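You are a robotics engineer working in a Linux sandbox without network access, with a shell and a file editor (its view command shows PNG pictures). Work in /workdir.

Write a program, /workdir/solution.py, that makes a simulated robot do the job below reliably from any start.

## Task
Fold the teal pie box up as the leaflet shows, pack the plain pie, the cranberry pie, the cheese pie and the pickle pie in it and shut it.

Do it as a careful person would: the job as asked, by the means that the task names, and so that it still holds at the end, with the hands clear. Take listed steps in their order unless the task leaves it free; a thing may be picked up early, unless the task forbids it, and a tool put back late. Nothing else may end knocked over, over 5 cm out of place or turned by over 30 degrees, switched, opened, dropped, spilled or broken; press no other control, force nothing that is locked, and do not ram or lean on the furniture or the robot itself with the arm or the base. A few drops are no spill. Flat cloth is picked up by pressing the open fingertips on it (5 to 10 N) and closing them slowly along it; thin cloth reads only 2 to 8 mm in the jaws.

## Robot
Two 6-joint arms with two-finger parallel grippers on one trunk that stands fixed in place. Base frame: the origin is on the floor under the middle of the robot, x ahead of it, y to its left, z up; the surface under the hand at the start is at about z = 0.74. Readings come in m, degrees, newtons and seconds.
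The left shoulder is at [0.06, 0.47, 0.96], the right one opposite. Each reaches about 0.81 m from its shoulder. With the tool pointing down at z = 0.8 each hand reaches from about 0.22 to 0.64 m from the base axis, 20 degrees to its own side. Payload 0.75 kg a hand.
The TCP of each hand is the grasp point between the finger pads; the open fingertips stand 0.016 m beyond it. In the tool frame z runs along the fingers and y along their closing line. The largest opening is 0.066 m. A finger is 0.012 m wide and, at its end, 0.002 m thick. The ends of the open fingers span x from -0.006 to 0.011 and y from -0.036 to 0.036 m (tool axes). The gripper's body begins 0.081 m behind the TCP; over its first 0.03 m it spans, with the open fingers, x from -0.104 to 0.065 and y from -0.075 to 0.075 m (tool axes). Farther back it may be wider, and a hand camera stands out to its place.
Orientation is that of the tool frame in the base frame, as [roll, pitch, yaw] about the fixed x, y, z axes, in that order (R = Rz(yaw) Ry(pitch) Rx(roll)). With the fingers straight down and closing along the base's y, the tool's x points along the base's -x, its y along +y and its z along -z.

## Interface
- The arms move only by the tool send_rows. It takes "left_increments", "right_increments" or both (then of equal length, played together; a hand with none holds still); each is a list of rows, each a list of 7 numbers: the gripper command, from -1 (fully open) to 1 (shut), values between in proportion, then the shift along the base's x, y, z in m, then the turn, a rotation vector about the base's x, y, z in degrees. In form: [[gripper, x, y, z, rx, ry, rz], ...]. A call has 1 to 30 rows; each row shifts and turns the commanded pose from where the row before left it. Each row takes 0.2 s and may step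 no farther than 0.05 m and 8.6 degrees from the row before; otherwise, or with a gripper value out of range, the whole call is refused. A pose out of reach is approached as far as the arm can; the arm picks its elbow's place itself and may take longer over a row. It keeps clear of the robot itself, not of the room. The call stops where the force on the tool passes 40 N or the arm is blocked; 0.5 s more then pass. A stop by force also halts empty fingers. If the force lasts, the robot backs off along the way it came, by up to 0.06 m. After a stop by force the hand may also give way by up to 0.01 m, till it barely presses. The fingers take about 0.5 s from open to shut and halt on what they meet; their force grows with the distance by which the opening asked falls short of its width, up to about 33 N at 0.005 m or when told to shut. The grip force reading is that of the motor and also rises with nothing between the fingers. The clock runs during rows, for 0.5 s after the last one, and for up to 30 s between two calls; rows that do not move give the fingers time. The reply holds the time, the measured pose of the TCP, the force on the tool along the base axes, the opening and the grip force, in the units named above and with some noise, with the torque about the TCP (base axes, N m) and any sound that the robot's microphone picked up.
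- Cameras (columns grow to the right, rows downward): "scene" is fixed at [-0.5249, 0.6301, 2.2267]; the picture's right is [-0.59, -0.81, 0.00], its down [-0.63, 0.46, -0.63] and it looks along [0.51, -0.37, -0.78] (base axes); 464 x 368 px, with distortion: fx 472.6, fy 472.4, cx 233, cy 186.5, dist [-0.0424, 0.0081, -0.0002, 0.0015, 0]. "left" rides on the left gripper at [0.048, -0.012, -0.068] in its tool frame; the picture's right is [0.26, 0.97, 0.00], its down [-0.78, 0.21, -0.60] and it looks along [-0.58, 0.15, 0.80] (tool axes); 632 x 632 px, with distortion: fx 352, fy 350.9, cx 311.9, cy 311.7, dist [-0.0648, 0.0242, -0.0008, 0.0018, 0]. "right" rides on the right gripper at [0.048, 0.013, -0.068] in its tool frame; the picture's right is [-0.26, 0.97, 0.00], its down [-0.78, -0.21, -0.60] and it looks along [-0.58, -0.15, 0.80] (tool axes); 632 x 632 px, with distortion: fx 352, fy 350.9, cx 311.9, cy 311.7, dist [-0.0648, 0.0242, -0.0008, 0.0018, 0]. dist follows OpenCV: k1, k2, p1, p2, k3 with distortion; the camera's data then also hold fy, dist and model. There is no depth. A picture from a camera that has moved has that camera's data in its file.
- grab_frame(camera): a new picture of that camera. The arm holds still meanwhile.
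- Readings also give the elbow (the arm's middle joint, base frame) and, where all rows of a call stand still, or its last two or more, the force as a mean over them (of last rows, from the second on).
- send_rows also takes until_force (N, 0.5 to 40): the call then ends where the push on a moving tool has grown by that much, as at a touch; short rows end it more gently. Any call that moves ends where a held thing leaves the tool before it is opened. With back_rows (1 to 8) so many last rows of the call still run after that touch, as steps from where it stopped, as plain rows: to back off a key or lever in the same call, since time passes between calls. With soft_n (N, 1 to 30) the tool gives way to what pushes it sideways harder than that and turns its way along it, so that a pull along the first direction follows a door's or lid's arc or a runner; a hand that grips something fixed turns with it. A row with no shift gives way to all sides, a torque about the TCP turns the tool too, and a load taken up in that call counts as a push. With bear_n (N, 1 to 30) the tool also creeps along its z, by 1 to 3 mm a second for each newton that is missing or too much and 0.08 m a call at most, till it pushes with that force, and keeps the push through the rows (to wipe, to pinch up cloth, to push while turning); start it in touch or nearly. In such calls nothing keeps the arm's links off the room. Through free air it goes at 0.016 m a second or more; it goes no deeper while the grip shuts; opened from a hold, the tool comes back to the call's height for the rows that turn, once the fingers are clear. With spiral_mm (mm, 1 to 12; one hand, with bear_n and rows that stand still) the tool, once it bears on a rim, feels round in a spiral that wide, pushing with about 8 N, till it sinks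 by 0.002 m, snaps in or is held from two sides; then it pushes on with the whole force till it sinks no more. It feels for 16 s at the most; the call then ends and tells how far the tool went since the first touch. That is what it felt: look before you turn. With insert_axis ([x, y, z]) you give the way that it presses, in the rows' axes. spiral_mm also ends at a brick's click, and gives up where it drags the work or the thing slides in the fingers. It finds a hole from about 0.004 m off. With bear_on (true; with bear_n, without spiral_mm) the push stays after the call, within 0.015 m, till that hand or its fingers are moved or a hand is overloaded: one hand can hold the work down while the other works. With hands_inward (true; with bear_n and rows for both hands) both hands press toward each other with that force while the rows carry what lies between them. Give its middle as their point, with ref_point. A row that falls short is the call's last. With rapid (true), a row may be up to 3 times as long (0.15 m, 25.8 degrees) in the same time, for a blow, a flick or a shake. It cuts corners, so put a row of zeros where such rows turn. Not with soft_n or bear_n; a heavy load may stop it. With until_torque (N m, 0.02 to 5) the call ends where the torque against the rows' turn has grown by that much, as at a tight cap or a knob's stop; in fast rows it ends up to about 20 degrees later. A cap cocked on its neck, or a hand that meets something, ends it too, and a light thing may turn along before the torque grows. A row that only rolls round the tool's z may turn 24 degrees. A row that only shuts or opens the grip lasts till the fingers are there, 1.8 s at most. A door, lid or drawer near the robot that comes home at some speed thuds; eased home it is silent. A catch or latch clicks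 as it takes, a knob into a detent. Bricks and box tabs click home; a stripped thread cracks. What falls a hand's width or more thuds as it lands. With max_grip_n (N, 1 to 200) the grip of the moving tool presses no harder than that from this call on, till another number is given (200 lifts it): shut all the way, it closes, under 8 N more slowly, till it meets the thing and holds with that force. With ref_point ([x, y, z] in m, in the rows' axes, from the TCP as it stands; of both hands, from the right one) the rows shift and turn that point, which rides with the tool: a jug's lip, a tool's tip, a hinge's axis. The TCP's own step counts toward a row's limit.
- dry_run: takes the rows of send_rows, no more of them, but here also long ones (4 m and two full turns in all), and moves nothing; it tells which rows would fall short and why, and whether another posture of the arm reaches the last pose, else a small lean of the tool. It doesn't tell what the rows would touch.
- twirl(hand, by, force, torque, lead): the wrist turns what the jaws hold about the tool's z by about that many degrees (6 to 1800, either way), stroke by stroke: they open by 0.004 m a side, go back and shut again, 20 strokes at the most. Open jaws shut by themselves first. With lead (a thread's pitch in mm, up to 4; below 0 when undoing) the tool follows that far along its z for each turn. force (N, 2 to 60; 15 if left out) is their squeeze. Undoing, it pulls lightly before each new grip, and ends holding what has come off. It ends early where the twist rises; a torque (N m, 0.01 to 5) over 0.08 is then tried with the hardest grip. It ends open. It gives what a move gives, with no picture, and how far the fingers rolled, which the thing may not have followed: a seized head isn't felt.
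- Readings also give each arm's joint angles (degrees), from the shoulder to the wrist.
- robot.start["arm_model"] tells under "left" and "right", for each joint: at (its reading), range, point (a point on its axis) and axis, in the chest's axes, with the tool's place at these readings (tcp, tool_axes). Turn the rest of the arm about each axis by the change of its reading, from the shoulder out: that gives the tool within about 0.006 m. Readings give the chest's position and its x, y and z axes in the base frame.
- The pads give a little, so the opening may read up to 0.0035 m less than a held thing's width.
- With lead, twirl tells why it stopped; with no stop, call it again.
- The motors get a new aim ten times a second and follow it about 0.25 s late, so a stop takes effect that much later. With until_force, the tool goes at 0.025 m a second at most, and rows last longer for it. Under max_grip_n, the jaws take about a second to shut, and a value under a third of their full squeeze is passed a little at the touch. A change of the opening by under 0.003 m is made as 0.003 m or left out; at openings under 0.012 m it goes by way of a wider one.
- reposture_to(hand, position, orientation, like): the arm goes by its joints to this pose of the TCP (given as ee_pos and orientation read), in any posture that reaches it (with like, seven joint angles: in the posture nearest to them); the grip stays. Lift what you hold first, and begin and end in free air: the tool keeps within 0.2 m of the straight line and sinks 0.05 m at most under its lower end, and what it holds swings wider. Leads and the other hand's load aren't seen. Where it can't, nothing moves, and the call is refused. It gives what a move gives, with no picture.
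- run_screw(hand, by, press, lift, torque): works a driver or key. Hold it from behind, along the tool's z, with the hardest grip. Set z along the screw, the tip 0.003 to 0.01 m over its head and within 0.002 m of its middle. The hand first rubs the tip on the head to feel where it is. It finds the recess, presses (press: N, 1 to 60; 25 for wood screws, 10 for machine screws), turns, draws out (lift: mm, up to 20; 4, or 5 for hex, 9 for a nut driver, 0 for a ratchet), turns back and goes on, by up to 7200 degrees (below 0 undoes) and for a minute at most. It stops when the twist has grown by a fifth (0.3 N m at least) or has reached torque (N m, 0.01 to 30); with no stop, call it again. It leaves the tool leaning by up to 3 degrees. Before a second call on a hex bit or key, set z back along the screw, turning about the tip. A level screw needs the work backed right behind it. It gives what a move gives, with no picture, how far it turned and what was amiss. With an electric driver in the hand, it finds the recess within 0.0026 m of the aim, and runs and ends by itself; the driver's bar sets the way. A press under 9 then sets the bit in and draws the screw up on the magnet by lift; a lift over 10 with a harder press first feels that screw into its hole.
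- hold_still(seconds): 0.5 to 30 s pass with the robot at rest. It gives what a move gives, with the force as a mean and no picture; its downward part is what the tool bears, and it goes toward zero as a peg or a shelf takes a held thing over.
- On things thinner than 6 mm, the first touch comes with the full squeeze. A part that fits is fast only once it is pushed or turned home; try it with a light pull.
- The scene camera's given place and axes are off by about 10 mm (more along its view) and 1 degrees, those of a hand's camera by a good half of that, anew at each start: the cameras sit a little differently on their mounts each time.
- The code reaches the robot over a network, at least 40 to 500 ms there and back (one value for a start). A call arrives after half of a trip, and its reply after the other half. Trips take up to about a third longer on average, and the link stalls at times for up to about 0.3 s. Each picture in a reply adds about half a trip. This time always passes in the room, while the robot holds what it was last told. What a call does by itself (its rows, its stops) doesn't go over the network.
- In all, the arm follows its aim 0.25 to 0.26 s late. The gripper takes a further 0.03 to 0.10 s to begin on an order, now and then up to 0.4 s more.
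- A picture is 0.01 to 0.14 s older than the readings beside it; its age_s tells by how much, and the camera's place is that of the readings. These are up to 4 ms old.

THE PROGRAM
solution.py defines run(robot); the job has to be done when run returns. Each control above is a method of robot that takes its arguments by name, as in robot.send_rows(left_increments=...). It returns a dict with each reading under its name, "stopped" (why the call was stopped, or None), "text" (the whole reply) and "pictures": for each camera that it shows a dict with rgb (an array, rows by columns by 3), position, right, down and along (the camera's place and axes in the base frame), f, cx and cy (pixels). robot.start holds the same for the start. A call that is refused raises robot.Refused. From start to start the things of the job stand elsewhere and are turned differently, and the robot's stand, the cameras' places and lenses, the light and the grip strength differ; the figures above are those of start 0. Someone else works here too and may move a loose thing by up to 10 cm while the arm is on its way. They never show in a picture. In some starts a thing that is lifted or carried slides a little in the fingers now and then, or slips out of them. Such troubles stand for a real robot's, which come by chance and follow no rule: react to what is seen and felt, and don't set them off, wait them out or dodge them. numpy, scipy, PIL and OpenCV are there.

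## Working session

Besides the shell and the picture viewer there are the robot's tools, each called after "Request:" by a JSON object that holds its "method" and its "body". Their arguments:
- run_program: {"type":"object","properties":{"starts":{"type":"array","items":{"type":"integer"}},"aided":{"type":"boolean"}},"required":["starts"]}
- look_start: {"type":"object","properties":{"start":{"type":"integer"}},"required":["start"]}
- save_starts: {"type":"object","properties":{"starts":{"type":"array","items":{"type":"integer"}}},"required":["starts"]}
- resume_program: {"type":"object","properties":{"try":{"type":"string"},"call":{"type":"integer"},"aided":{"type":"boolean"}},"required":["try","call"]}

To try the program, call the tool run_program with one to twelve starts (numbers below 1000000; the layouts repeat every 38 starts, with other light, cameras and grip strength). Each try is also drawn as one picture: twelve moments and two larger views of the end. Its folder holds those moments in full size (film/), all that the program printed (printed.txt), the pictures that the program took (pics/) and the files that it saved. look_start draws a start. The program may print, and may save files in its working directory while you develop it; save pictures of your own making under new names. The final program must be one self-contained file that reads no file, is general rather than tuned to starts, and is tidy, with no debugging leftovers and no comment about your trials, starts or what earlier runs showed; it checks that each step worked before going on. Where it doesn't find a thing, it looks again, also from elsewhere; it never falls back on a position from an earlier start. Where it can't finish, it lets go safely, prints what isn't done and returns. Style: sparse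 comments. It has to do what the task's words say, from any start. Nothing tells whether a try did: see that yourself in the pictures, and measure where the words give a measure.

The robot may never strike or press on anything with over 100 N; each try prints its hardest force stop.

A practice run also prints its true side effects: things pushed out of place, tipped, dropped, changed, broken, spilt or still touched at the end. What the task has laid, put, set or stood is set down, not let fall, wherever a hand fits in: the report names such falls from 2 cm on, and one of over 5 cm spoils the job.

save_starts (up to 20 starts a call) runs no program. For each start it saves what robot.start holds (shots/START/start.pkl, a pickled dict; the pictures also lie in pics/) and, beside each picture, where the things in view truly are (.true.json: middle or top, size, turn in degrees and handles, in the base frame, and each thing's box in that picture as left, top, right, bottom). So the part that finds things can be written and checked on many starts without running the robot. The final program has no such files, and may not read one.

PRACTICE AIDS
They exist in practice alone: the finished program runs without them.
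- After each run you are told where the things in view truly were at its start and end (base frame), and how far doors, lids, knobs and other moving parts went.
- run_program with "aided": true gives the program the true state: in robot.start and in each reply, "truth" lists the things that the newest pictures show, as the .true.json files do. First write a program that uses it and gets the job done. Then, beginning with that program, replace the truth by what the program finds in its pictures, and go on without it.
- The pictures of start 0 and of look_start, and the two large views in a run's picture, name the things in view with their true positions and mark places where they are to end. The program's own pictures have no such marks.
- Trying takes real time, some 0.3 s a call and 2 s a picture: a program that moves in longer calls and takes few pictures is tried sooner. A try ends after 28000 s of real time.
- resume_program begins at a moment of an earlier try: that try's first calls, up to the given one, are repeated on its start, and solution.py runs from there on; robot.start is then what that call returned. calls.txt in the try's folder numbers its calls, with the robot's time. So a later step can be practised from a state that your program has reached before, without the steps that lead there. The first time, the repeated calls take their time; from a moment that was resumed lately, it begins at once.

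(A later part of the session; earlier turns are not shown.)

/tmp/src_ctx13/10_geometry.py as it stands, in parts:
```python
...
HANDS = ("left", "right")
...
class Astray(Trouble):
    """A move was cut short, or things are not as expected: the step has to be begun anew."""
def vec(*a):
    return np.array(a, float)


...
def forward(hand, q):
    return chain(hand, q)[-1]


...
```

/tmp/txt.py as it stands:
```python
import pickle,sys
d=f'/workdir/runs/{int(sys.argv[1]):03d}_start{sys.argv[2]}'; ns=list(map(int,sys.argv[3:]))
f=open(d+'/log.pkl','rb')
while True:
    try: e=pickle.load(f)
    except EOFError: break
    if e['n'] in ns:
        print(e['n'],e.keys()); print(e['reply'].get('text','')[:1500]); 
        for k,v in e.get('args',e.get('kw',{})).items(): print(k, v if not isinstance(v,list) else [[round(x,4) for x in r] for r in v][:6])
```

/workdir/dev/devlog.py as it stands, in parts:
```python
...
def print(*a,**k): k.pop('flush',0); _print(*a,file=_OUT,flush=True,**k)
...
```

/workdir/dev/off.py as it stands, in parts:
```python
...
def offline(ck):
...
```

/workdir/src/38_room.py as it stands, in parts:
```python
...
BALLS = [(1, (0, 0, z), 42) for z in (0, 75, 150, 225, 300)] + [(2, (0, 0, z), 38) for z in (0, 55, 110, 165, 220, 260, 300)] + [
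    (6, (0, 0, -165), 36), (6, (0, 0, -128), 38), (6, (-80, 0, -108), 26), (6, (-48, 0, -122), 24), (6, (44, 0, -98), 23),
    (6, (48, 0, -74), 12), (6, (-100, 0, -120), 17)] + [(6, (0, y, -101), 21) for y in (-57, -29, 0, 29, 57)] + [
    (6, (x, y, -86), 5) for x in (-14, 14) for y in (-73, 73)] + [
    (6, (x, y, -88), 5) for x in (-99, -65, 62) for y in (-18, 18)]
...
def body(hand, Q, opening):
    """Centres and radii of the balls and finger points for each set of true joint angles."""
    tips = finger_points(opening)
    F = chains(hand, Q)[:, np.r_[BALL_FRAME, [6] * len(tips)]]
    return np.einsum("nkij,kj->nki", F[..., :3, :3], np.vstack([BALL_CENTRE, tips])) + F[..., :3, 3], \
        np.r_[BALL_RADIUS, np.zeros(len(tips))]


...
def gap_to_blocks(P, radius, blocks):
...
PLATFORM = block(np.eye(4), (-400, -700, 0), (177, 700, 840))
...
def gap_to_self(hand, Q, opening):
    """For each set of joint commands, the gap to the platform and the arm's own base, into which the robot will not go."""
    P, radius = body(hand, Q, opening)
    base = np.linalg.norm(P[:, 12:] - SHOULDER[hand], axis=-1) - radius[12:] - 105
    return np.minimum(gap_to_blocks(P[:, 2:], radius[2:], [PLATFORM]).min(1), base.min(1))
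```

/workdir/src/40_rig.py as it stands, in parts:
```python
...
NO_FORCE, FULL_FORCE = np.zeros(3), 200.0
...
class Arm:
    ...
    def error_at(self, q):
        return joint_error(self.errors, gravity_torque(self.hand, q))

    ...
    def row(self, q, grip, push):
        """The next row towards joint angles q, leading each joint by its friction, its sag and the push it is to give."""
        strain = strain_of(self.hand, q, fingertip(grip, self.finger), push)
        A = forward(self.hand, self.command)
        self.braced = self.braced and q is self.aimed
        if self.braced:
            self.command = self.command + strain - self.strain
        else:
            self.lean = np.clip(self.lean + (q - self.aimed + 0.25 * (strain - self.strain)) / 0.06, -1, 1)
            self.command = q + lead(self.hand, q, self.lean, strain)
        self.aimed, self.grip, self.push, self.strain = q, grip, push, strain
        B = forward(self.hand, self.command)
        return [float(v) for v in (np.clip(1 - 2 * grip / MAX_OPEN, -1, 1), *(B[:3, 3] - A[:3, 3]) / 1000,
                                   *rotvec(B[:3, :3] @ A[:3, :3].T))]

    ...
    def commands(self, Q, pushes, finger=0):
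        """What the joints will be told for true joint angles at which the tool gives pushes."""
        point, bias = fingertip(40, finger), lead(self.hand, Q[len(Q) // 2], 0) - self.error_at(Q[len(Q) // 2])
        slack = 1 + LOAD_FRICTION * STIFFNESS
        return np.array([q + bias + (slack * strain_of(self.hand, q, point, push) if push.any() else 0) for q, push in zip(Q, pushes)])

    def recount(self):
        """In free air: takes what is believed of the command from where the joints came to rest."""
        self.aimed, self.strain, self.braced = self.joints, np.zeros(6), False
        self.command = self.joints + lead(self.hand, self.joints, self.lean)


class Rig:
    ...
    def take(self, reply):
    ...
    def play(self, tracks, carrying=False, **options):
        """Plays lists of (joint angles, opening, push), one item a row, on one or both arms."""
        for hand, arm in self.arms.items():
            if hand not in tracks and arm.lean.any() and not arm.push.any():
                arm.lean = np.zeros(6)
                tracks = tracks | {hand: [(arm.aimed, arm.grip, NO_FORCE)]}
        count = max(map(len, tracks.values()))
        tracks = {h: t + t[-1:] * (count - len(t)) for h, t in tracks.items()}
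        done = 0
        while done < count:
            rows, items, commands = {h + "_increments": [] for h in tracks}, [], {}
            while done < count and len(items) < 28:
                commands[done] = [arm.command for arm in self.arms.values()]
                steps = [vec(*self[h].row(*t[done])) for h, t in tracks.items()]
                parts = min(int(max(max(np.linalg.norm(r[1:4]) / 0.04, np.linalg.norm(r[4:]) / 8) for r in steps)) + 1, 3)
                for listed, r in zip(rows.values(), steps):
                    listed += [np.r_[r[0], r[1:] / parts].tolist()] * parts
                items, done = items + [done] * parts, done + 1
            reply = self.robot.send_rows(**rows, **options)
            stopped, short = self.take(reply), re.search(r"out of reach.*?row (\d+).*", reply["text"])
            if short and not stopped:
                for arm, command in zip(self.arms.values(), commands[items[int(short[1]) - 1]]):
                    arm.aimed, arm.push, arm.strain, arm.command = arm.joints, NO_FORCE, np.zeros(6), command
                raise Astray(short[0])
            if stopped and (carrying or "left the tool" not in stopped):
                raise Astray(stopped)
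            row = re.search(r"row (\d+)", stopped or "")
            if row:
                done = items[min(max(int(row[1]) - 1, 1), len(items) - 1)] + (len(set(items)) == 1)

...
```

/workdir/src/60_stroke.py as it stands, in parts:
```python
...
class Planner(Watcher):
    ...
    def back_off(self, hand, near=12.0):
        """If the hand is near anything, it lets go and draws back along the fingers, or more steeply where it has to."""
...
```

```bash
cd /workdir && cat src/50_survey.py src/55_watch.py; cat dev/off.py
```

```text
# ---------------------------------------------------------------- getting about

PARK = vec(0, -25, 108, 0, 80, 0)
ORIENTATIONS = np.array([aim(slant(heading, tilt), vec(cos(spin), sin(spin), 0)) for tilt in range(0, 57, 7)
                         for heading in np.linspace(0, 360, 1 + int(45 * sin(tilt)), endpoint=False)
                         for spin in range(0, 360, 12)])
PIE_SPOTS = [vec(x, y, PIE_TOP) for y in (-260, -420, -100, 450, 150) for x in (400, 280, 520)]
SIGHT = unit(vec(-0.3, 0, 0.95))  # the middle of what a hand's camera sees past its fingers, in the tool frame


class Cell(Rig):
    """The arms and what they know of the room."""

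    def __init__(self, robot):
        super().__init__(robot)
        self.random = np.random.default_rng(0)
        self.box, self.things, self.pies, self.table_edge, self.posted = None, [], {}, 0.0, set()

    @property
    def fixtures(self):
        return [PLATFORM] + self.things + [pie_block(top) for top in self.pies.values()]

    def other(self, hand):
        return HANDS[hand == "left"]

    def clearance(self, hand, Q, opening=None, blocks=None, partner=None, table=True):
        """For each set of joint readings, the least gap to the room, the carton and the other arm."""
        arm, mate = self[hand], self[self.other(hand)]
        Q = np.atleast_2d(Q)
        opening = arm.grip if opening is None else opening
        P, radius = body(hand, Q + arm.error_at(Q[len(Q) // 2]), opening)
        blocks = self.fixtures + panel_blocks(self.box) if blocks is None else blocks
        q = mate.aimed if partner is None else partner
        others, other_radius = body(mate.hand, q + mate.error_at(q), mate.grip)
        gap = np.minimum(gap_to_blocks(P[:, 2:], radius[2:], blocks), P[:, 2:, 2] - radius[2:] - table * TABLE).min(1)
        return np.min([gap, gap_between(P, radius, others[0], other_radius).min(1) - 15, gap_to_self(hand, Q, opening)], 0)

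    def route(self, hand, goal, margin=25.0):
        """Stations in joint space that lead to the goal in free air; None if no way is found."""
        start = self[hand].aimed
        ends = self.clearance(hand, [start, goal])
        tcp = chains(hand, [start, goal])[:, 6, :3, 3]

        def free(a, b):
            Q = np.linspace(a, b, int(np.abs(b - a).max() / 1.5) + 3)
            away = np.linalg.norm(chains(hand, Q)[:, 6, None, :3, 3] - tcp, axis=-1)
            need = np.minimum(margin, (ends - 2 + 0.15 * away).min(1))
            return all((self.clearance(hand, Q[k::3]) >= need[k::3]).all() for k in range(3))

        if free(start, goal):
            return [goal]
        arm = self[hand]
        trees = [[(start, [start])], [(goal, [goal])]]
        for attempt in range(400):
            grown, rest = trees[attempt % 2], trees[1 - attempt % 2]
            q, path = grown[self.random.integers(len(grown))]
            lift = self.random.normal([0, 0, 50], [20, 20, 30] if attempt < 40 else 50)
            if attempt < 12 or self.random.random() < 0.6:
                new = arm.joints_for(pose(lift) @ arm.pose_at(q) @ pose(-Z * self.random.uniform(0, 60)), q)
            else:
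                new = q + (PARK - q) * self.random.random(6) * 0.6
            if joint_margin(new) < min(1, joint_margin(q)) or not free(q, new):
                continue
            grown.append((new, path + [new]))
            for q, tail in sorted(rest, key=lambda node: np.abs(node[0] - new).max())[:2]:
                if free(new, q):
                    path = (path + [new] + tail[::-1])[::-1 if attempt % 2 else 1]
                    stations, i = [], 0
                    while i < len(path) - 1:
                        i = next((j for j in range(len(path) - 1, i + 1, -1) if free(path[i], path[j])), i + 1)
                        stations.append(path[i])
                    return stations
        return None

    def home_in(self, hand, within=2.5, **options):
        """In free air: closes what gap is left to the hand's goal."""
        arm = self[hand]
        goal = arm.aimed
        for _ in range(3):
            if np.linalg.norm(arm.lag) < within:
                break
            arm.recount()
            self.play({hand: self.swing(hand, [goal])}, **options)

    def go(self, hand, goal, grip=None, margin=25.0):
        """Goes through free air, first parking the other arm if that is in the way and not posted anywhere."""
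        mate = self.other(hand)
        self.posted.discard(hand)
        stations = self.route(hand, goal, margin)
        if not stations and mate not in self.posted and (aside := self.route(mate, PARK, margin)):
            self.play({mate: self.swing(mate, aside)})
            stations = self.route(hand, goal, margin)
        stations = stations or self.route(hand, goal, 8.0)
        if not stations:
            raise Astray(f"no free way for the {hand} arm")
        self.play({hand: self.swing(hand, stations, grip)}, max_grip_n=FULL_FORCE)
        self.home_in(hand)

    def park(self, hand):
        self.go(hand, PARK)

    def vantages(self, hand, target, distance, cost, count=1, margin=35.0):
        """Joint angles from which the hand's camera sees a point, best first by cost(lines of sight) and by the way there."""
        arm, mate, R = self[hand], self[self.other(hand)], ORIENTATIONS
        sights = R @ SIGHT
        eyes = target - sights * distance
        Q = inverses(hand, poses(eyes - R @ arm.mount[:3, 3], R)) - arm.errors[:6]
        costs = cost(sights) + (np.abs(Q - arm.aimed) * [1.3, 1.3, 1, 0.7, 0.8, 0.5]).max(1) / 100
        order = np.argsort(costs)
        order = order[(ease(Q) > 8)[order]]
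        others, radius = body(mate.hand, mate.aimed, mate.grip)
        found = []
        for chunk in np.array_split(order, len(order) // 60 + 1)[:25]:
            if len(chunk) == 0 or len(found) >= count:
                break
            line = eyes[chunk, None] + sights[chunk, None] * np.linspace(0, distance - 40, 8)[:, None]
            free = (self.clearance(hand, Q[chunk], MAX_OPEN) > margin) & (gap_between(line, 0, others[0], radius).min(1) > 15)
            for i in chunk[free]:
                if all(sights[i] @ sights[j] < 0.95 for j in found):
                    found.append(i)
        return list(Q[found[:count]])

    def look_at(self, hand, target, distance, sight=-Z):
        """A picture of a point, seen as nearly along a line of sight as the arm can; None if it cannot."""
        for q in self.vantages(hand, target, distance, lambda sights: 12 * (1 - sights @ unit(sight))):
            self.go(hand, q, MAX_OPEN)
            return self.look(hand)
        return None

    def viewpoints(self, hand, count):
        """Joint angles from which the hand's camera sees the blank, chosen to tell the most about the arm's errors."""
        arm, options = self[hand], []
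        outward = atan(*(self.box.T[:3, 3] - SHOULDER[hand])[1::-1])
        for _ in range(4000):
            spin = self.random.uniform(-180, 180)
            R = aim(slant(outward + self.random.normal(0, 70), self.random.uniform(0, 55)), vec(cos(spin), sin(spin), 0))
            sight = R @ SIGHT
            target = self.box.at(self.random.uniform(-50, 50), self.random.uniform(-90, 130), 0)
            T = pose(target - sight * self.random.uniform(190, 330) - R @ arm.mount[:3, 3], R)
            q = inverse(hand, T)
            if sight[2] < -0.6 and joint_margin(q) > 8 and abs(q[5]) < 140 and abs(q[3]) < 80 and q[4] > 20:
                options.append(q)
            if len(options) >= 150:
                break
        options = np.array(options).reshape(-1, 6)
        options = list(options[self.clearance(hand, options, partner=PARK) > 55])
        effects = []
        for q in options:
            J = np.radians(jacobian(hand, q)) / vec(1, 1, 1, 0.004, 0.004, 0.004)[:, None]
            effects.append(np.c_[J, J[:, 1:5] * gravity_torque(hand, q)])
        cov, chosen = np.diag(ARM_SD ** 2), []
        for _ in range(count):
            gains = [cov @ E.T @ np.linalg.solve(E @ cov @ E.T + np.eye(6), E @ cov) for E in effects]
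            weights = sum(E[:3].T @ E[:3] for E in effects)
            best = int(np.argmax([np.trace(G @ weights) * all(q is not p for p in chosen) for G, q in zip(gains, options)]))
            cov = cov - gains[best]
            chosen.append(options[best])
        tour = [arm.aimed]
        while chosen:
            tour.append(chosen.pop(int(np.argmin([np.abs(q - tour[-1]).max() for q in chosen]))))
        return tour[1:]

    def calibrate(self, sightings):
        """Finds the blank and, adding sightings of it, the errors of both arms. False if it was not made out well enough."""
        first = {name: self.look(name) for name in ("scene", *HANDS)}
        self.box = blank_guess(sum(table_map(v) for v in first.values()), np.arange(-180, 180, 4.0))
        self.things = [block(np.eye(4), (500, -700, 0), (900, 700, 1000))]
        mounts = {}
        for hand in HANDS:
            views = [first[hand]]
            for q in self.viewpoints(hand, 6):
                self.go(hand, q, MAX_OPEN, margin=45)
                views.append(self.look(hand))
                seen = sight_blank(views[-1], self.box.yaw)
                if seen:
                    sightings.append((hand, self[hand].joints, *seen))
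            mounts[hand] = fit_mount(hand, views)
            self.go(hand, PARK, margin=45)
        if not sightings:
            return False
        arms, box, misses = solve_arms(sightings, mounts, self.box)
        agreeing = [sighting[0] for sighting, miss in zip(sightings, misses) if miss < 12]
        if min(map(agreeing.count, HANDS)) < 5:
            return False
        self.box = box
        for hand, (errors, mount) in arms.items():
            self[hand].errors, self[hand].mount = errors, mounted(hand, mount)
        return True

    def seek_leaflet(self, views):
        """The leaflet's stand as obstacles; a wall behind the blank if it is not made out."""
        for hand in HANDS:
            target = self.box.T[:3, 3] + vec(250, 0, 120)
            views += filter(None, [self.look_at(hand, target, 420, vec(1, -SHOULDER[hand][1] / 2000, -0.9))])
            self.park(hand)
            foot = find_leaflet(views)
            if foot is not None:
                return leaflet_blocks(foot)
        return leaflet_blocks(pose((self.box.outline()[:, 0].max() + 10, self.box.T[1, 3], TABLE)))

    def seek_pies(self, kinds, spots):
        """Looks round the spots until it has found the pies of the given kinds. False if it does not."""
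        packed, known = [self.box.at(*top) for top in self.box.cargo], []
        for spot in spots:
            hand = min(HANDS, key=lambda h: np.linalg.norm(SHOULDER[h] - spot) + 150 * (h == "left"))
            self.park(self.other(hand))
            for distance in (350, 280):
                view = self.look_at(hand, spot, distance)
                found = [f for f in find_pies(view, spot) if all(np.linalg.norm(f[0] - top) > 25 for top in packed)] if view else []
                known = found + [k for k in known if all(np.linalg.norm(k[0] - top) > 35 for top, _ in found)]
                if not found:
                    break
                spot = np.mean([top for top, _ in found], 0)
            if len(known) >= len(kinds):
                pairs = linear_sum_assignment([[unlike[PIES.index(kind)] for _, unlike in known] for kind in kinds])
                self.pies = {kinds[i]: known[j][0] for i, j in zip(*pairs)}
                return True
        return False

    def survey(self):
        sightings = []
        if not any(self.calibrate(sightings) for _ in range(4)):
            raise Trouble("the blank was not found")
        scene = self.look("scene")
        scene.T = fit_carton([scene], self.box, (12.0, 1.2), (0.01, 0.01), reaches=(16, 10, 6, 4, 3, 3))[1][0]
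        self.table_edge = min(near_edge(scene), self.box.outline()[:, 0].min())
        self.things = self.seek_leaflet([scene])
        if not self.seek_pies(PIES, PIE_SPOTS):
            raise Trouble("the pies were not found")
        self.things.append(tray_block(np.array(list(self.pies.values()))))
# ---------------------------------------------------------------- keeping an eye on the carton

class Watcher(Cell):
    """Follows the carton's place and shape with the hands' cameras."""

    def __init__(self, robot):
        super().__init__(robot)
        self.wary, self.fixed = True, set()

    def carton_view(self, view):
        for top in [*self.pies.values(), *(self.box.at(*top) for top in self.box.cargo if self.box.angles["lid"] < 60)]:
            view.hide(top + PIE_RIMS, 4)
        return view

    def observe(self, hand, view=None):
        """Corrects the carton's place from where the hand stands."""
        slack = {name: 2.5 for name, angle in self.box.angles.items() if abs(angle) > 1 and name not in self.fixed}
        box, _, info = fit_carton([self.carton_view(view or self.look(hand))], self.box, (1.0, 0.2), (8.0, 4.0), slack, WIDE_SEARCH)
        if info["hits"] > 25 and info["share"] > 0.4:
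            self.box = box
        elif info["free"] > 50 and self.wary:
            raise Astray("the carton is not where it was")

    def insight(self, hand, q, doubts):
        """How much a picture from the joint angles q would tell about each doubtful crease and about the carton's place."""
        arm, view = self[hand], copy.copy(self.last_views[hand])
        view.T, view.hidden = arm.pose_at(q) @ arm.mount, np.zeros_like(view.hidden)
        for finger in (-1, 1):
            view.hide(apply(arm.pose_at(q), finger_points(MAX_OPEN, (finger,))), 5)
        self[self.other(hand)].cover(view, False)
        frames = self.box.frames()
        P, u, n, owner, free = visible_edges(self.carton_view(view), view.T, np.array(list(frames.values())))
        told, weight = [], np.where(free, 1.0, 0.15)
        for crease in doubts:
            turn = frames[crease] @ about(vec(*PANELS[crease][1], 0), PANELS[crease][2]) @ inv(frames[crease])
            shift = ((view.project(apply(turn, P)) - u) * n).sum(1).clip(-1, 1)
            told.append((weight * shift ** 2)[owner == NAMES.index(crease)].sum())
        return np.array(told + [weight[~MOVED_BY[owner][:, [CREASES.index(c) for c in doubts]].any(1)].sum() / 10])

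    def inspect(self, hand, doubts, least=1):
        """Measures the carton from good viewpoints; doubts gives the range in which to seek the angle of each crease."""
        doubts = {crease: span for crease, span in doubts.items() if crease not in self.fixed}
        target = np.mean([self.box.point(name, *OUTLINES[NAMES.index(name)].mean(0)) for name in (*doubts, "floor")], 0)
        distance = 300 if {"lid", "flap"} & set(doubts) or not doubts else 240
        options = [(q, self.insight(hand, q, doubts))
                   for q in self.vantages(hand, target, distance, lambda sights: 3 * (sights[:, 2] + 0.8) ** 2, 12)]
        views, told, box, info = [], 0.5, self.box, {"share": 0}
        while options and len(views) < 3:
            q, gain = options.pop(int(np.argmax([np.log(told + gain).mean() - np.abs(q - self[hand].aimed).max() / 250
                                                 for q, gain in options])))
            self.go(hand, q, MAX_OPEN)
            views.append(self.carton_view(self.look(hand)))
            told = told + gain
            box, info = make_out(views, self.box, doubts)
            if len(views) >= least and info["share"] > 0.6 and \
                    all(info["crease_hits"][c] >= 8 and info["angle_sd"][c] < 2 for c in doubts):
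                break
        if info["share"] < 0.45:
            raise Astray("the carton was not made out")
        self.box = box
"""offline planning test: loads a checkpoint without a robot"""
exec(open('/workdir/dev/lib.py').read())
import base64,time
_p=print
def offline(ck):
    global RESUME,print
    r,name=ck.split(':'); d=_g.glob(f'/workdir/runs/{r if "_" in r else "%03d_*"%int(r)}')[0]
    if name.isdigit():
        L=open(d+'/log.pkl','rb')
        while (e:=pickle.load(L))['n']!=int(name): pass
        b=e['note']['state']
    else: b=open(d+f'/ck_{name}.pkl','rb').read()
    RESUME=base64.b64encode(b).decode(); os.chdir('/tmp')
    exec(open('/workdir/dev/devlog.py').read(),globals()); exec(open('/workdir/dev/exp/util.py').read(),globals()); print=_p
    class R: start=dict(pickle.load(open(f'/workdir/shots/27/start.pkl','rb')),clock=0); Refused=Exception
    c=begin(R(),Dev); c.last_views={h:View(R.start['pictures'][h]) for h in HANDS}; return c
```

```bash
cd /workdir && cat > /tmp/t37.py <<'E'
exec(open('/workdir/dev/off.py').read())
for n in (70,72,73,74,75):
    try: c=offline(f'077_start37:{n}')
    except Exception as e: print(n,e); continue
    a=c['right']
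    print(n,'joints',a.joints.round(1),'aimed',a.aimed.round(1),'cmd',a.command.round(1),'strain',a.strain.round(1), 'err',a.error_at(a.joints).round(1))
    P,r=body('right',a.command,66)
    g=gap_to_blocks(P[:,2:],r[2:],[PLATFORM])[0]; i=g.argmin()
    print('  gap',gap_to_self('right',a.command,66), i+2, BALLS[i+2] if i+2<len(BALLS) else 'finger', P[0,i+2].round(0), 'tcp',forward('right',a.command)[:3,3].round(0))
E
python3 /tmp/t37.py; python3 /tmp/txt.py 77 37 72 | tail -30; python3 dev/p.py 77 37 | tail -40
```

```text
70 joints [  70.6   50.8   63.9  -21.1   43.  -144. ] aimed [  70.5   50.5   64.7  -20.9   42.7 -144. ] cmd [  70.6   48.2   64.7  -20.8   42.5 -144.2] strain [0. 0. 0. 0. 0. 0.] err [-1.8 -0.5  0.2  4.8 -1.5 -2.3]
  gap [29.6] 28 (6, (-99, -18, -88), 5) [210.  24. 852.] tcp [313. 105. 825.]
72 joints [  70.6   50.5   65.   -20.6   42.5 -144.4] aimed [  70.5   55.4   64.5  -22.7   38.3 -141.7] cmd [  70.5   56.9   66.3  -21.3   39.5 -141.5] strain [ 0.   2.3  1.7  1.3  1.1 -0. ] err [-1.8 -0.5  0.2  4.8 -1.5 -2.3]
  gap [7.8] 18 (6, (-100, 0, -120), 17) [202. -16. 798.] tcp [303.  80. 727.]
73 joints [  70.4   54.9   65.1  -22.2   38.1 -142.4] aimed [  70.5   55.4   64.5  -22.7   38.3 -141.7] cmd [  70.5   56.9   66.3  -21.3   39.5 -141.5] strain [ 0.   1.5  1.1  0.8  0.7 -0. ] err [-1.8 -0.5  0.2  4.8 -1.5 -2.3]
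  gap [7.8] 18 (6, (-100, 0, -120), 17) [202. -16. 798.] tcp [303.  80. 727.]
74 joints [  70.4   54.9   65.1  -22.2   38.1 -142.4] aimed [  70.5   55.4   64.5  -22.7   38.3 -141.7] cmd [  70.5   57.7   66.9  -20.8   39.9 -141.5] strain [ 0.   2.3  1.7  1.3  1.1 -0. ] err [-1.8 -0.5  0.2  4.8 -1.5 -2.3]
  gap [4.9] 18 (6, (-100, 0, -120), 17) [199. -21. 790.] tcp [300.  72. 714.]
75 joints [  70.4   55.    65.   -22.3   38.3 -142.4] aimed [  70.4   55.    65.   -22.3   38.3 -142.4] cmd [  70.5   59.2   68.   -20.1   40.6 -141.5] strain [ 0.   2.3  1.7  1.2  1.1 -0. ] err [-1.8 -0.5  0.2  4.8 -1.5 -2.3]
  gap [-0.3] 18 (6, (-100, 0, -120), 17) [194. -31. 775.] tcp [293.  57. 692.]
72 dict_keys(['name', 'kw', 'reply', 'n', 'tag', 'note'])
clock: 206.9
left_ee_pos: [0.4849, 0.094, 0.7972]
left_orientation: [-163.7, 21.0, 101.4]
left_force: [0.5, -0.8, -0.4]
left_moment: [-0.05, 0.03, 0.0]
left_grip_width: 0.044
left_finger_force: 0.0
left_joint angles: [32.5, 53.3, 0.0, 59.4, 28.6, 67.7, -60.2]
left_elbow: [0.2932, 0.3222, 1.092]
right_ee_pos: [0.3115, 0.0966, 0.7558]
right_orientation: [175.9, -27.0, 48.7]
right_force: [1.2, -2.3, 22.1]
right_moment: [0.0, -0.37, 0.09]
right_grip_width: 0.066
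right_finger_force: 0.1
right_joint angles: [70.4, 54.9, 0.0, 65.1, -22.4, 38.2, -142.3]
right_elbow: [0.1541, -0.206, 1.084]
right joints allow a turn about the tool's z of: [0.0, -30.0]
chest position: [-0.0001, 0.0001, 0.9598]
chest axes: [[1.0, 0.0, 0.0002], [0.0, 1.0, 0.0], [-0.0002, 0.0, 1.0]]
right_increments [[-1.0, -0.0007, -0.0047, -0.0257, -1.7696, 0.4212, -0.145], [-1.0, 0.0001, 0.0, -0.0053, 0.0044, 0.0152, 0.0114], [-1.0, 0.0001, 0.0, -0.0053, 0.0044, 0.0151, 0.0103], [-1.0, 0.0001, 0.0002, -0.0051, 0.0318, 0.0055, 0.0092], [-1.0, 0.0005, 0.0011, -0.0041, 0.2, -0.0539, 0.0081], [-1.0, 0.0008, 0.002, -0.003, 0.3671, -0.1131, 0.0071]]
#### 077_start37
56 == the side+ wall is not up
56 SLIDE to [330,60] -4
57 PLAN 0.54 l+0 at [3,45,20]
65 SEE l [360,49] -4 || box=352,50,-4
65 PLAN 2.10 l+1 at [123,56,24] hold [-44,46]
74 ! right hand out of reach,approached as far as the arm can: row 1 (row 1: the arm would meet the robot's body; short by 0.007 m and 1.0 degrees)
74 RECOVER Astray: out of reach,approached as far as the arm can: row 1 (row 1: the arm would meet the robot's body; short by 0.007 m and 1.0 degrees
75 ! right hand out of reach,approached as far as the arm can: row 1 (row 1: the arm would meet the robot's body; short by 0.02 m and 3.0 degrees)
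76 ! right hand out of reach,approached as far as the arm can: row 1 (row 1: the arm would meet the robot's body; short by 0.021 m and 3.0 degrees)
77 FAILED folding up the sides Trouble(Astray("out of reach,approached as far as the arm can: row 1 (row 1: the arm would meet the robot's body; short by 0.021 
86 END box=351,48,-4 real 302
```

```bash
cd /workdir && cp -r src /tmp/src_ctx14 && python3 - <<'E'
import re
p='src/40_rig.py'; s=open(p).read()
s=s.replace('''        if self.braced:
            self.command = self.command + strain - self.strain
''','''        if self.braced:
            steps = (strain - self.strain) * np.linspace(1, 0, 5)[:, None]
            gaps = gap_to_self(self.hand, self.command + steps, grip)
            step = steps[np.argmax(gaps >= min(gaps[-1], 7.5))]
            self.command, strain = self.command + step, self.strain + step
''')
old=s[s.index("            rows, items, commands = {h"):s.index("            if stopped and (carrying")]
new='''            rows, items, commands = {h + "_increments": [] for h in tracks}, [], {h: [self[h].command] for h in tracks}
            while done < count and len(items) < 28:
                steps = [vec(*self[h].row(*t[done])) for h, t in tracks.items()]
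                parts = min(int(max(max(np.linalg.norm(r[1:4]) / 0.04, np.linalg.norm(r[4:]) / 8) for r in steps)) + 1, 3)
                for h, r in zip(tracks, steps):
                    rows[h + "_increments"] += [np.r_[r[0], r[1:] / parts].tolist()] * parts
                    commands[h] += list(np.linspace(commands[h][-1], self[h].command, parts + 1)[1:])
                items, done = items + [done] * parts, done + 1
            reply = self.robot.send_rows(**rows, **options)
            stopped, short = self.take(reply), re.search(r"(\\w+) hand out of reach.*?row (\\d+).*", reply["text"])
            if short and not stopped:
                for h, arm in ((h, self[h]) for h in tracks):
                    arm.push = NO_FORCE
                    arm.recount()
                    arm.command = commands[h][int(short[2]) - (h == short[1])]
                raise Astray(short[0])
'''
s=s.replace(old,new)
open(p,'w').write(s)
p='src/90_job.py'; s=open(p).read()
s=s.replace('''        for _ in range(3):
            try:
                for hand in sorted(HANDS, key=lambda h: h in self.holding):
                    self.back_off(hand, 45)''','''        for attempt in range(4):
            try:
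                for hand in sorted(HANDS, key=lambda h: h in self.holding, reverse=attempt % 2):
                    self.back_off(hand, 45)''')
open(p,'w').write(s)
E
grep -h "out of reach" -r runs/0[4-7]*/printed.txt | sed 's/[0-9.]\+/N/g' | sort | uniq -c | sort -rn | head -20; cat dev/build.py
```

```text
      1 <run_path>NAstray: out of reach, approached as far as the arm can: row N (row N: the arm would meet the other arm; short by N m and N degrees)
"""build.py [EXP [RUN:CKPT]]"""
import sys, glob, base64, pickle
parts=[open(f).read() for f in sorted(glob.glob('/workdir/src/*.py'))]
if len(sys.argv)>1:
    res=''
    if len(sys.argv)>2:
        r,name=sys.argv[2].split(':'); f=glob.glob(f'/workdir/runs/{r if "_" in r else "%03d_*"%int(r)}')[0]
        if name.isdigit():
            L=open(f+'/log.pkl','rb')
            while (e:=pickle.load(L))['n']!=int(name): pass
            b=e['note']['state']
        else: b=open(f+f'/ck_{name}.pkl','rb').read()
        res=base64.b64encode(b).decode()
        print('resume',f,'call',pickle.loads(b)['n'])
    parts.append(f'RESUME="{res}"\n'+open('/workdir/dev/devlog.py').read()); parts.append(open('/workdir/dev/exp/util.py').read()); parts.append(open(f'/workdir/dev/exp/{sys.argv[1]}.py').read())
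open('/workdir/solution.py','w').write('\n\n'.join(p.rstrip('\n')+'\n' for p in parts))
compile(open('/workdir/solution.py').read(),'solution.py','exec')
```

```bash
cd /workdir && ls runs/077_start21 runs/077_start21/film; ls runs/077_start21/*.png; cat src/75_lid.py src/77_pies.py src/80_close.py
```

```text
runs/077_start21:
calls.txt
ck_s0.pkl
ck_s1.pkl
ck_s2.pkl
ck_s3.pkl
ck_s4.pkl
ck_s5.pkl
ck_s6.pkl
ck_s7.pkl
ck_s8.pkl
ck_s9.pkl
dev.txt
film
film.png
log.pkl
pics
printed.txt
solution.py

runs/077_start21/film:
00_0s.png
01_53s.png
02_114s.png
03_184s.png
04_332s.png
05_519s.png
06_794s.png
07_898s.png
08_1062s.png
09_1224s.png
10_1487s.png
11_1655s.png
runs/077_start21/film.png
# ---------------------------------------------------------------- the lid

# For each panel that hangs on the lid: the way out from its crease, and points on the crease with the side to reach them from.
HEMS = {"wing" + SIGN[s]: (s * X, [(vec(s * 82.1, y, 0), s) for y in (279, 270)]) for s in SIGN} | {
    "flap": (Y, [(vec(x, 309.6, 0), side) for x in (0, -35, 35) for side in (1, -1)])}
HEM_WIDTH = 36.6


def raise_stops(box, u, lean, flip, bend, pull):
    """The fingers take the lid by its flap and pull on it as they swing it up, which brings the back wall along."""
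    grasp = grasp_at(vec(u, 322, 0), rot(Z * lean) @ -Y, flip)

    def stop(back, lid, opening=0, force=0.0):
        shape = box.bent({"back": back, "lid": lid, "flap": np.interp(back + lid, [80, 118], [0, -bend])})
        return Stop(shape.frames()["flap"] @ grasp, opening, shape.frames()["lid"][:3, :3] @ vec(0, force, 0.12 * force), shape)

    back, lid = box.angles["back"], box.angles["lid"]
    lifted = stop(back, max(lid, 36 - back), 44)
    first = lifted._replace(T=shifted(lifted.T, box.point("flap", u, 322) - lifted.box.point("flap", u, 322)), box=box)
    last = stop(46, lid + 6, 26)
    return [backed(first, 45), first, lifted, lifted._replace(opening=0)] + \
        [stop(b, 28, force=pull) for b in np.linspace(back + 8, 90, 8)] + \
        [stop(76, 22, force=pull / 2), stop(62, 18), stop(46, lid + 6), last, backed(last, 45)]


def bend_stops(box, panel, point, lean, flip, lower, peak):
    """The fingers take a wing or the flap by its faces and turn it in, laying the lid back by a share meanwhile."""
    out = HEMS[panel][0]
    grasp = grasp_at(point + out * 19, rot(Z * lean) @ -out, flip)
    start, rest = box.angles[panel], rest_after(peak)

    def stop(angle, opening=0):
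        keep = 1 - lower * np.clip((angle - start) / (peak - start), 0, 1)
        shape = box.bent({panel: angle, "back": box.angles["back"] * keep, "lid": box.angles["lid"] * keep})
        return Stop(shape.frames()[panel] @ grasp, opening, NO_FORCE, shape)

    return [backed(stop(start, 36), 42), stop(start, 36)] + [stop(a) for a in np.linspace(start, peak, 9)] + \
        [stop(a) for a in np.linspace(peak, rest, 4)[1:]] + [stop(rest, 22), backed(stop(rest, 22), 42)]


def clamp_stops(box, panel, point, lean, flip, most, peak, reach=29.0):
    """One finger on the back of the lid and one on a standing wing or flap squeeze the corner between them flat."""
    out, F = HEMS[panel][0], box.frames()["lid"]
    start = box.angles[panel]

    def stop(angle, force=0.0, above=0.0, behind=0.0):
        tip = min(90 - angle / 2, most)
        turn = rot(np.cross(Z, out) * tip)
        R = turn @ grasp_at(point, rot(Z * lean) @ -out, flip)[:3, :3]
        p = point + out * (reach * cos(angle) + CARD / 2 * sin(angle)) + Z * (reach * sin(angle) - CARD / 2 * cos(angle))
        width = (p[2] + CARD / 2) / cos(tip) + behind + np.interp(angle, [95, 125], [3, -1.5])
        p = p + np.sign(R[:, 0] @ turn @ out) * R[:, 0] * TIP_WIDTH / 2 + turn @ Z * (above - width) / 2
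        return Stop(F @ pose(p, R) @ pose(-fingertip(0)), min(width + above, MAX_OPEN), F[:3, :3] @ -out * force, box.bent({panel: angle}))

    first, last = stop(start, 0, 11, 5), stop(peak, 0, 38, 6)._replace(box=box.bent({panel: rest_after(peak)}))
    return [backed(first, 55), first] + \
        [stop(a, np.interp(a, [start, start + 15, 115, 135], [0, 3, 3, 0])) for a in np.linspace(start, peak, 12)] + [last, backed(last, 60)]


class LidFolder(Folder):
    def plan_raise(self, pull):
        options = [(abs(u) / 40 + (lean / 45) ** 2 + bend / 40, 0, lambda box, how=(u, lean, flip, bend): raise_stops(box, *how, pull))
                   for u in (0, -25, 25) for lean in range(-45, 46, 15) for flip in (-1, 1) for bend in (0, 15, 30)]
        return self.best_of([(hand, options, ["flap"], floor_spots(10, -10, -30), 30) for hand in HANDS])

    def plan_bend(self, panel, peak):
        lowers = (0, 0.4, 0.8) if panel == "flap" else (0,)
        options = [((lean / 130) ** 2 + lower + i / 10, 0, lambda box, how=(point, side * lean, flip, lower): bend_stops(box, panel, *how, peak))
                   for i, (point, side) in enumerate(HEMS[panel][1]) for lean in range(0, 76, 5) for flip in (-1, 1) for lower in lowers]
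        return self.best_of([(hand, options, [panel], floor_spots(10, -10, -30), 30) for hand in HANDS])

    def plan_clamp(self, panel, peak):
        options = [((lean / 130) ** 2 + i / 10 + (50 - most) / 30, 0, lambda box, how=(point, side * lean, flip, most): clamp_stops(box, panel, *how, peak))
                   for i, (point, side) in enumerate(HEMS[panel][1]) for lean in range(0, 71, 10) for flip in (-1, 1) for most in (50, 40, 30)]
        return self.best_of([(hand, options, [panel, "lid"] + ["flap"], floor_spots(10, -10, -30), 30) for hand in HANDS])
# ---------------------------------------------------------------- the pies

PIE_FORCE, PIE_WIDTH = 4.0, 2 * PIE_RADIUS
PACKED_TOP = CARD + PIE_HEIGHT
SLOTS = [vec(x, y, PACKED_TOP) for y in (38, -34) for x in (36, -36)]


def pie_grasp(top, heading, tilt):
    """The tool's pose with upright pads on the sides of a pie."""
    R = rot(Z * heading) @ rot(Y * tilt) @ aim(-Z, X)
    return pose(top - Z * 14 - R @ vec(TIP_X, 0, TIP_Z - 7.5), R)


def carry_stops(box, source, target, tilt, headings):
    """Above the pie, round it, shut; up, across and down; open and away."""
    way = np.linspace(source, target, 7)
    P = box.outline()
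    below = P[np.linalg.norm(P[:, None, :2] - np.linspace(source, target, 30)[:, :2], axis=-1).min(1) < 60, 2]
    level = max(below.max(initial=0), PIE_TOP + 5) + 16 + PIE_HEIGHT
    first, last = pie_grasp(source, headings[0], tilt), pie_grasp(target, headings[1], tilt)
    across = [pie_grasp(vec(*p[:2], level), heading, tilt) for p, heading in zip(way, np.linspace(*headings, 7))]
    return [Stop(T, opening, NO_FORCE, box) for T, opening in [
        (shifted(first, Z * 55), MAX_OPEN), (first, MAX_OPEN), (shifted(first, Z * 12), PIE_WIDTH), *((T, PIE_WIDTH) for T in across),
        (shifted(last, Z * 25), PIE_WIDTH), (last, PIE_WIDTH + 9), (shifted(last, Z * 30), PIE_WIDTH + 9),
        (shifted(last, Z * 70), PIE_WIDTH + 9)]]


class Packer(LidFolder):
    def pie_grasps(self, hand, top, tilt, opening):
        """The headings, best first with their costs, from which a hand gets at a pie."""
        headings, found = np.arange(-180, 180, 15.0), []
        ends = np.array([pie_grasp(top, heading, tilt) for heading in headings])
        room = np.minimum(*(ease(inverses(hand, pose(Z * z) @ ends) - self[hand].errors[:6]) for z in (0, 70)))
        for heading, T, slack in zip(headings[room > 3], ends[room > 3], room[room > 3]):
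            stops = [Stop(shifted(T, Z * z), opening, NO_FORCE, self.box) for z in (0, 25)]
            Q = self.joints_along(hand, stops)
            gap = -1 if Q is None else self.room_along(hand, Q, stops, ["floor"])
            if gap >= 0:
                found.append((6 / slack + 3 / (gap + 2), heading))
        return sorted(found)[:5]

    def plan_carry(self, kind, slot):
        source, groups = self.pies.pop(kind), []
        for hand in HANDS:
            options = []
            for tilt in range(-42, 43, 7):
                picks = self.pie_grasps(hand, source, tilt, MAX_OPEN)
                options += [(a + b + (tilt / 45) ** 2 + abs(end - start) / 400, 0,
                             lambda box, how=(tilt, (start, end)): carry_stops(box, self.pies.get(kind, source), box.at(*slot), *how))
                            for b, heading in (self.pie_grasps(hand, self.box.at(*slot), tilt, PIE_WIDTH + 9) if picks else ())
                            for a, start in picks for end in (heading - 360, heading, heading + 360) if abs(end - start) < 200]
            groups.append((hand, options, ["floor"], None, 6))
        plan = self.best_of(groups)
        self.pies[kind] = source
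        return plan

    def has_pie(self, hand):
        return self[hand].grip == 0 and PIE_WIDTH - 15 < self[hand].opening < PIE_WIDTH + 4

    def set_down(self, hand, down):
        self.move(hand, [shifted(down, Z * 14)], step=5, carrying=True)
        self.home_in(hand, 1.5, carrying=True)
        self.move(hand, [down], step=2.5, carrying=True)
        self.grip(hand, PIE_WIDTH + 9, 3)
        self.move(hand, [shifted(down, Z * z) for z in (30, 70)], step=5)

    def carry(self, plan, kind, slot):
        """Takes a pie where it is seen and sets it down in its slot, or puts it back if the way there is cut short."""
        hand, arm = plan.hand, self[plan.hand]
        self.park(self.other(hand))
        self.take_up(plan)
        top, share = fit_pie(self.look(hand), self.pies[kind], 3.0)
        if share < 0.4 or np.linalg.norm(top - self.pies[kind]) > 16:
            raise Astray(f"the {kind} pie is not where it was")
        self.pies[kind] = top
        way = [stop.T for stop in plan.stops(self.box)]
        self.move(hand, [shifted(way[1], Z * 28)], step=5)
        self.home_in(hand, 1.5)
        self.move(hand, way[1:2], step=4)
        self.grip(hand, 0, 8, max_grip_n=PIE_FORCE)
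        taken, held = arm.T, apply(inv(arm.T), top)
        try:
            for part, step in ((way[2:3], 4), (way[3:-4], 12), ([], 0)):
                if not self.has_pie(hand):
                    raise Astray(f"the {kind} pie is not in the fingers")
                if part:
                    self.move(hand, part, step=step, turn=4, carrying=True)
            view = self.look(hand)
            top, share = fit_pie(view, apply(arm.T, held), 4.0)
            self.pies[kind] = top if share > 0.3 else apply(arm.T, held)
            self.observe(hand, view)
            turn = way[-3][:3, :3]
            self.set_down(hand, pose(self.box.at(*slot) - turn @ apply(inv(arm.T), self.pies[kind]), turn))
            self.pies[kind] = self.box.at(*slot)
        except Astray:
            self.pies[kind] = vec(*apply(arm.T, held)[:2], PIE_TOP)
            if self.has_pie(hand):
                self.move(hand, [shifted(T, Z * (way[3] - T)[2, 3]) for T in (arm.T, taken)], step=10, carrying=True)
                self.set_down(hand, taken)
                self.pies[kind] = apply(taken, held)
            raise
# ---------------------------------------------------------------- shutting the lid

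LID_AJAR = 70.0
# The front hand's tilt, place and push; the rear hand's tilt and downward push.
SHUTTING = ((30, -115, 0, 29, 3), (30, -100, 1.5, 29, 3), (30, -90, 3, 29, 3), (34, -82, 4.5, 29, 4), (40, -76, 6, 29, 5),
            (42, -75, 6, 29, 6), (42, -75, 6, 26, 8), (42, -75, 6, 23, 10), (42, -76, 6, 20, 12), (42, -78, 6, 17, 12),
            (42, -86, 3, 15, 11), (42, -110, 0, 14, 10), (42, -130, 0, 10, 12), (42, -130, 0, 8, 15))


def fork(end, tilt, yaw, flip):
    """A tool orientation in the box frame that points at the rear (end 1) or front (-1) with one finger over the other, and the lower finger."""
    R = rot(Z * yaw) @ aim(vec(0, -end * sin(tilt), -cos(tilt)), flip * X)
    return R, -end * flip


def rear_stops(box, u, yaw, flip):
    """The lower finger sets the back wall upright; then the hand turns about it, and the upper finger brings the lid over."""
    def stop(tilt, y, force, back=90.0, z=36.0):
        R, low = fork(1, tilt, yaw * tilt / 70, flip)
        opening = MAX_OPEN if force else (height - 39) / sin(tilt)
        T = pose(vec(u, y, z) - R @ fingertip(opening, low), R)
        tip = apply(T, fingertip(opening + 2 * TIP_THICK, -low)) - vec(0, 91.5 + 44.9 * cos(back), CARD / 2 + 44.9 * sin(back))
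        shape = box.bent({"back": back, "lid": max(max(atan(tip[2], tip[1]) + 1, 52 * (y < far)) - back, box.angles["lid"])})
        return Stop(box.T @ T, opening, box.way(0, -force, 0) - Z * 3 * cos(tilt) * (force > 0), shape, -box.way(*Y))

    back, slope = box.angles["back"], np.clip(box.angles["back"] + box.angles["lid"], 25, 89)
    height = np.clip(box.point("lid", 0, 309.6)[2] - TABLE - 35, 55, 100)
    far = 132 + 44.9 * cos(back) + (height - 44.9 * sin(back)) * cos(slope) / sin(slope)
    return [stop(68, far + 25, 0, back)] + [stop(68, y, f, b) for y, f, b in zip(np.linspace(far - 18, 93, 5), (0, 1, 2, 4, 7), np.linspace(back, 90, 5))] + \
        [stop(tilt, 93, force) for tilt, force in ((60, 8), (52, 8), (44, 7), (37, 5), (31, 3))]


def fence_stops(box, u, yaw, flip):
    """The shut fingers stand against the front wall."""
    R = box.T[:3, :3] @ fork(-1, 46, yaw, flip)[0]
    T = touching(box, "front", u, -124, R, 0, 0)
    return [Stop(shifted(T, box.way(0, -25, 30)), 0, NO_FORCE, box), Stop(shifted(T, box.way(0, -6, 0)), 0, NO_FORCE, box), Stop(T, 0, NO_FORCE, box)]


def horn_stops(box, u, yaw, flip):
    """The back of the shut fingers pushes the flap's edge in over the front wall and leads it down like a shoehorn."""
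    def stop(tilt, y, force, z=58.0):
        R, low = fork(-1, tilt, yaw, flip)
        return Stop(box.T @ pose(vec(u, y, z) - R @ fingertip(2 * TIP_THICK, -low), R), 0, box.way(0, force, 0), box)

    return [stop(32, -140, 0, 62)] + [stop(*row[:3]) for row in SHUTTING] + [stop(42, -150, 0, 90)]


def press_stops(box, u, yaw, flip):
    """The rear hand turns on about its lower finger, so that the upper one presses the lid down; the last three stops leave it."""
    def stop(tilt, forward, down, y=93.0, z=36.0):
        R, low = fork(1, tilt, yaw * tilt / 70, flip)
        shape = box.bent({"back": 90, "lid": np.interp(tilt, [8, 31], [90, LID_AJAR]), "flap": 90})
        return Stop(box.T @ pose(vec(u, y, z) - R @ fingertip(MAX_OPEN, low), R), MAX_OPEN, box.way(0, -forward, -down), shape)

    return [stop(tilt, force + 1, down) for _, _, force, tilt, down in SHUTTING] + \
        [stop(10, 0, 0, 98, 40), stop(14, 0, 0, 110, 70), stop(25, 0, 0, 135, 115)]


class Closer(Packer):
    def plan_shut(self):
        """Plans for the rear and the front hand, with the joint cost in the first; None if either has none."""
        ajar = {"back": 90, "lid": LID_AJAR}
        hows = [(abs(u) / 30 + (yaw / 20) ** 2, (u, yaw, flip)) for u in (0, -20, 20) for yaw in range(-20, 21, 10) for flip in (-1, 1)]
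        rear, front = HANDS[::1 if cos(self.box.yaw) > 0 else -1]
        pushes = self.choose(rear, [(k, -how[2], lambda box, how=how: rear_stops(box, *how) + press_stops(box, *how)) for k, how in hows],
                             ["back", "lid"], tries=30)
        guides = self.choose(front, [(k, 0, lambda box, how=how: fence_stops(box, *how) + horn_stops(box.bent(ajar | {"flap": 90}), *how))
                                     for k, how in hows], ["front", "ridge", "inner", "flap", "lid"], tries=30)
        return pushes and guides and pushes._replace(cost=(pushes.cost + guides.cost) / 2, hold=guides)

    def shut(self, plan):
        """Brings the lid over with its wings inside the sides, tucks the flap in and presses the lid home."""
        rear, front, count = plan.hand, plan.hold.hand, len(SHUTTING)
        self.take_up(plan._replace(hold=None))
        self.observe(rear)
        pushes = plan.stops(self.box)[:-count - 3]
        fence = self.begin(plan.hold)[:3]
        self.stroke(front, fence)
        self.duet({rear: pushes, front: [fence[-1]._replace(push=-0.8 * stop.push * [1, 1, 0]) for stop in pushes]})
        self.box = self.box.bent({"back": 90, "lid": LID_AJAR})
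        guides = plan.hold.stops(self.box)[3:]
        self.stroke(front, [fence[1], guides[0]])
        self.observe(front)
        guides, pushes = plan.hold.stops(self.box)[4:], plan.stops(self.box)[-count - 3:]
        extra, turn = np.zeros((2, 3)), self.box.T[:3, :3]
        for push, guide in zip(pushes[:count], guides):
            self.duet({hand: [stop._replace(T=shifted(stop.T, turn @ e))] for hand, stop, e in zip((rear, front), (push, guide), extra)}, 4)
            lags = np.array([self[rear].lag, self[front].lag]) @ turn - extra
            lags[1, 1] -= lags[0, 1]
            extra = np.clip(extra + 0.6 * lags * [0, 1, 1], [[0, -9, -12], [0, -5, -5]], [[0, 5, 5], [0, 12, 12]])
        self.pause(20)
        self.duet({rear: pushes[count:], front: guides[-1:] * 3})
        self.box = self.box.bent({"lid": 90, "flap": 90})
        return front
```

```bash
cd /workdir && grep -h "out of reach" runs/*/dev.txt runs/*/printed.txt 2>/dev/null | sed 's/[0-9.]\+/N/g' | cut -c1-170 | sort | uniq -c | sort -rn | head -20; python3 dev/build.py && wc solution.py && python3 -m pyflakes solution.py 2>&1 | head; sed -n 1,60p solution.py
```

```text
      4 N ! right hand out of reach, approached as far as the arm can: row N (row N: the arm would meet the robot's body; short by N m and N degrees)
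      4 N ! left hand out of reach, approached as far as the arm can: row N (row N: the arm would meet the other arm; short by N m and N degrees)
      3 N ! right hand out of reach, approached as far as the arm can: row N (row N: the arm would meet the other arm; short by N m and N degrees)
      2 The left hand is not clear: out of reach, approached as far as the arm can: row N (row N: the arm would meet the other arm; short by N m and N degrees)
      1 right hand out of reach, approached as far as the arm can: row N (row N: joint N at its end (N is at the shoulder); short by N m and N degrees)
      1 N RECOVER <run_path>NAstray: out of reach, approached as far as the arm can: row N (row N: the arm would meet the robot's body; short by N m and N degrees
      1 N RECOVER <run_path>NAstray: out of reach, approached as far as the arm can: row N (row N: the arm would meet the other arm; short by N m and N degrees)
      1 N FAILED folding up the sides Trouble(Astray("out of reach, approached as far as the arm can: row N (row N: the arm would meet the robot's body; short by N m and N degree
      1 N FAILED finding the things Astray('out of reach, approached as far as the arm can: row N (row N: the arm would meet the other arm; short by N m and N degrees)')
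      1 N   astray out of reach, approached as far as the arm can: row N (row N: the arm would meet the other arm; short by N m and N degrees)
      1 <run_path>NAstray: out of reach, approached as far as the arm can: row N (row N: the arm would meet the other arm; short by N m and N degrees)
  2648  17602 134798 solution.py
python3.13: No module named pyflakes
"""Folds the teal pie box, packs the four pies and shuts the lid.

Lengths are in mm and angles in degrees unless a name says otherwise. Poses are 4x4 matrices.
The box frame has its origin on the table under the middle of the floor panel and y towards the lid.
"""
import copy
import re
from collections import namedtuple
from itertools import islice, product

import cv2
import numpy as np
from scipy.ndimage import map_coordinates
from scipy.optimize import linear_sum_assignment
from scipy.spatial.transform import Rotation

TABLE = 740.0
HANDS = ("left", "right")
X, Y, Z = np.eye(3)


class Trouble(Exception):
    """A step did not work and could not be mended."""


class Astray(Trouble):
    """A move was cut short, or things are not as expected: the step has to be begun anew."""


def vec(*a):
    return np.array(a, float)


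def unit(v):
    v = np.asarray(v, float)
    return v / (np.linalg.norm(v, axis=-1, keepdims=True) + 1e-12)


def sin(a):
    return np.sin(np.radians(a))


def cos(a):
    return np.cos(np.radians(a))


def atan(y, x):
    return np.degrees(np.arctan2(y, x))


def lattice(*axes):
    return np.stack(np.meshgrid(*axes, indexing="ij"), -1).reshape(-1, len(axes))


def wrap(a):
    return (a + 180.0) % 360.0 - 180.0


def rot(v):
    return cv2.Rodrigues(np.radians(np.asarray(v, float)))[0]
```

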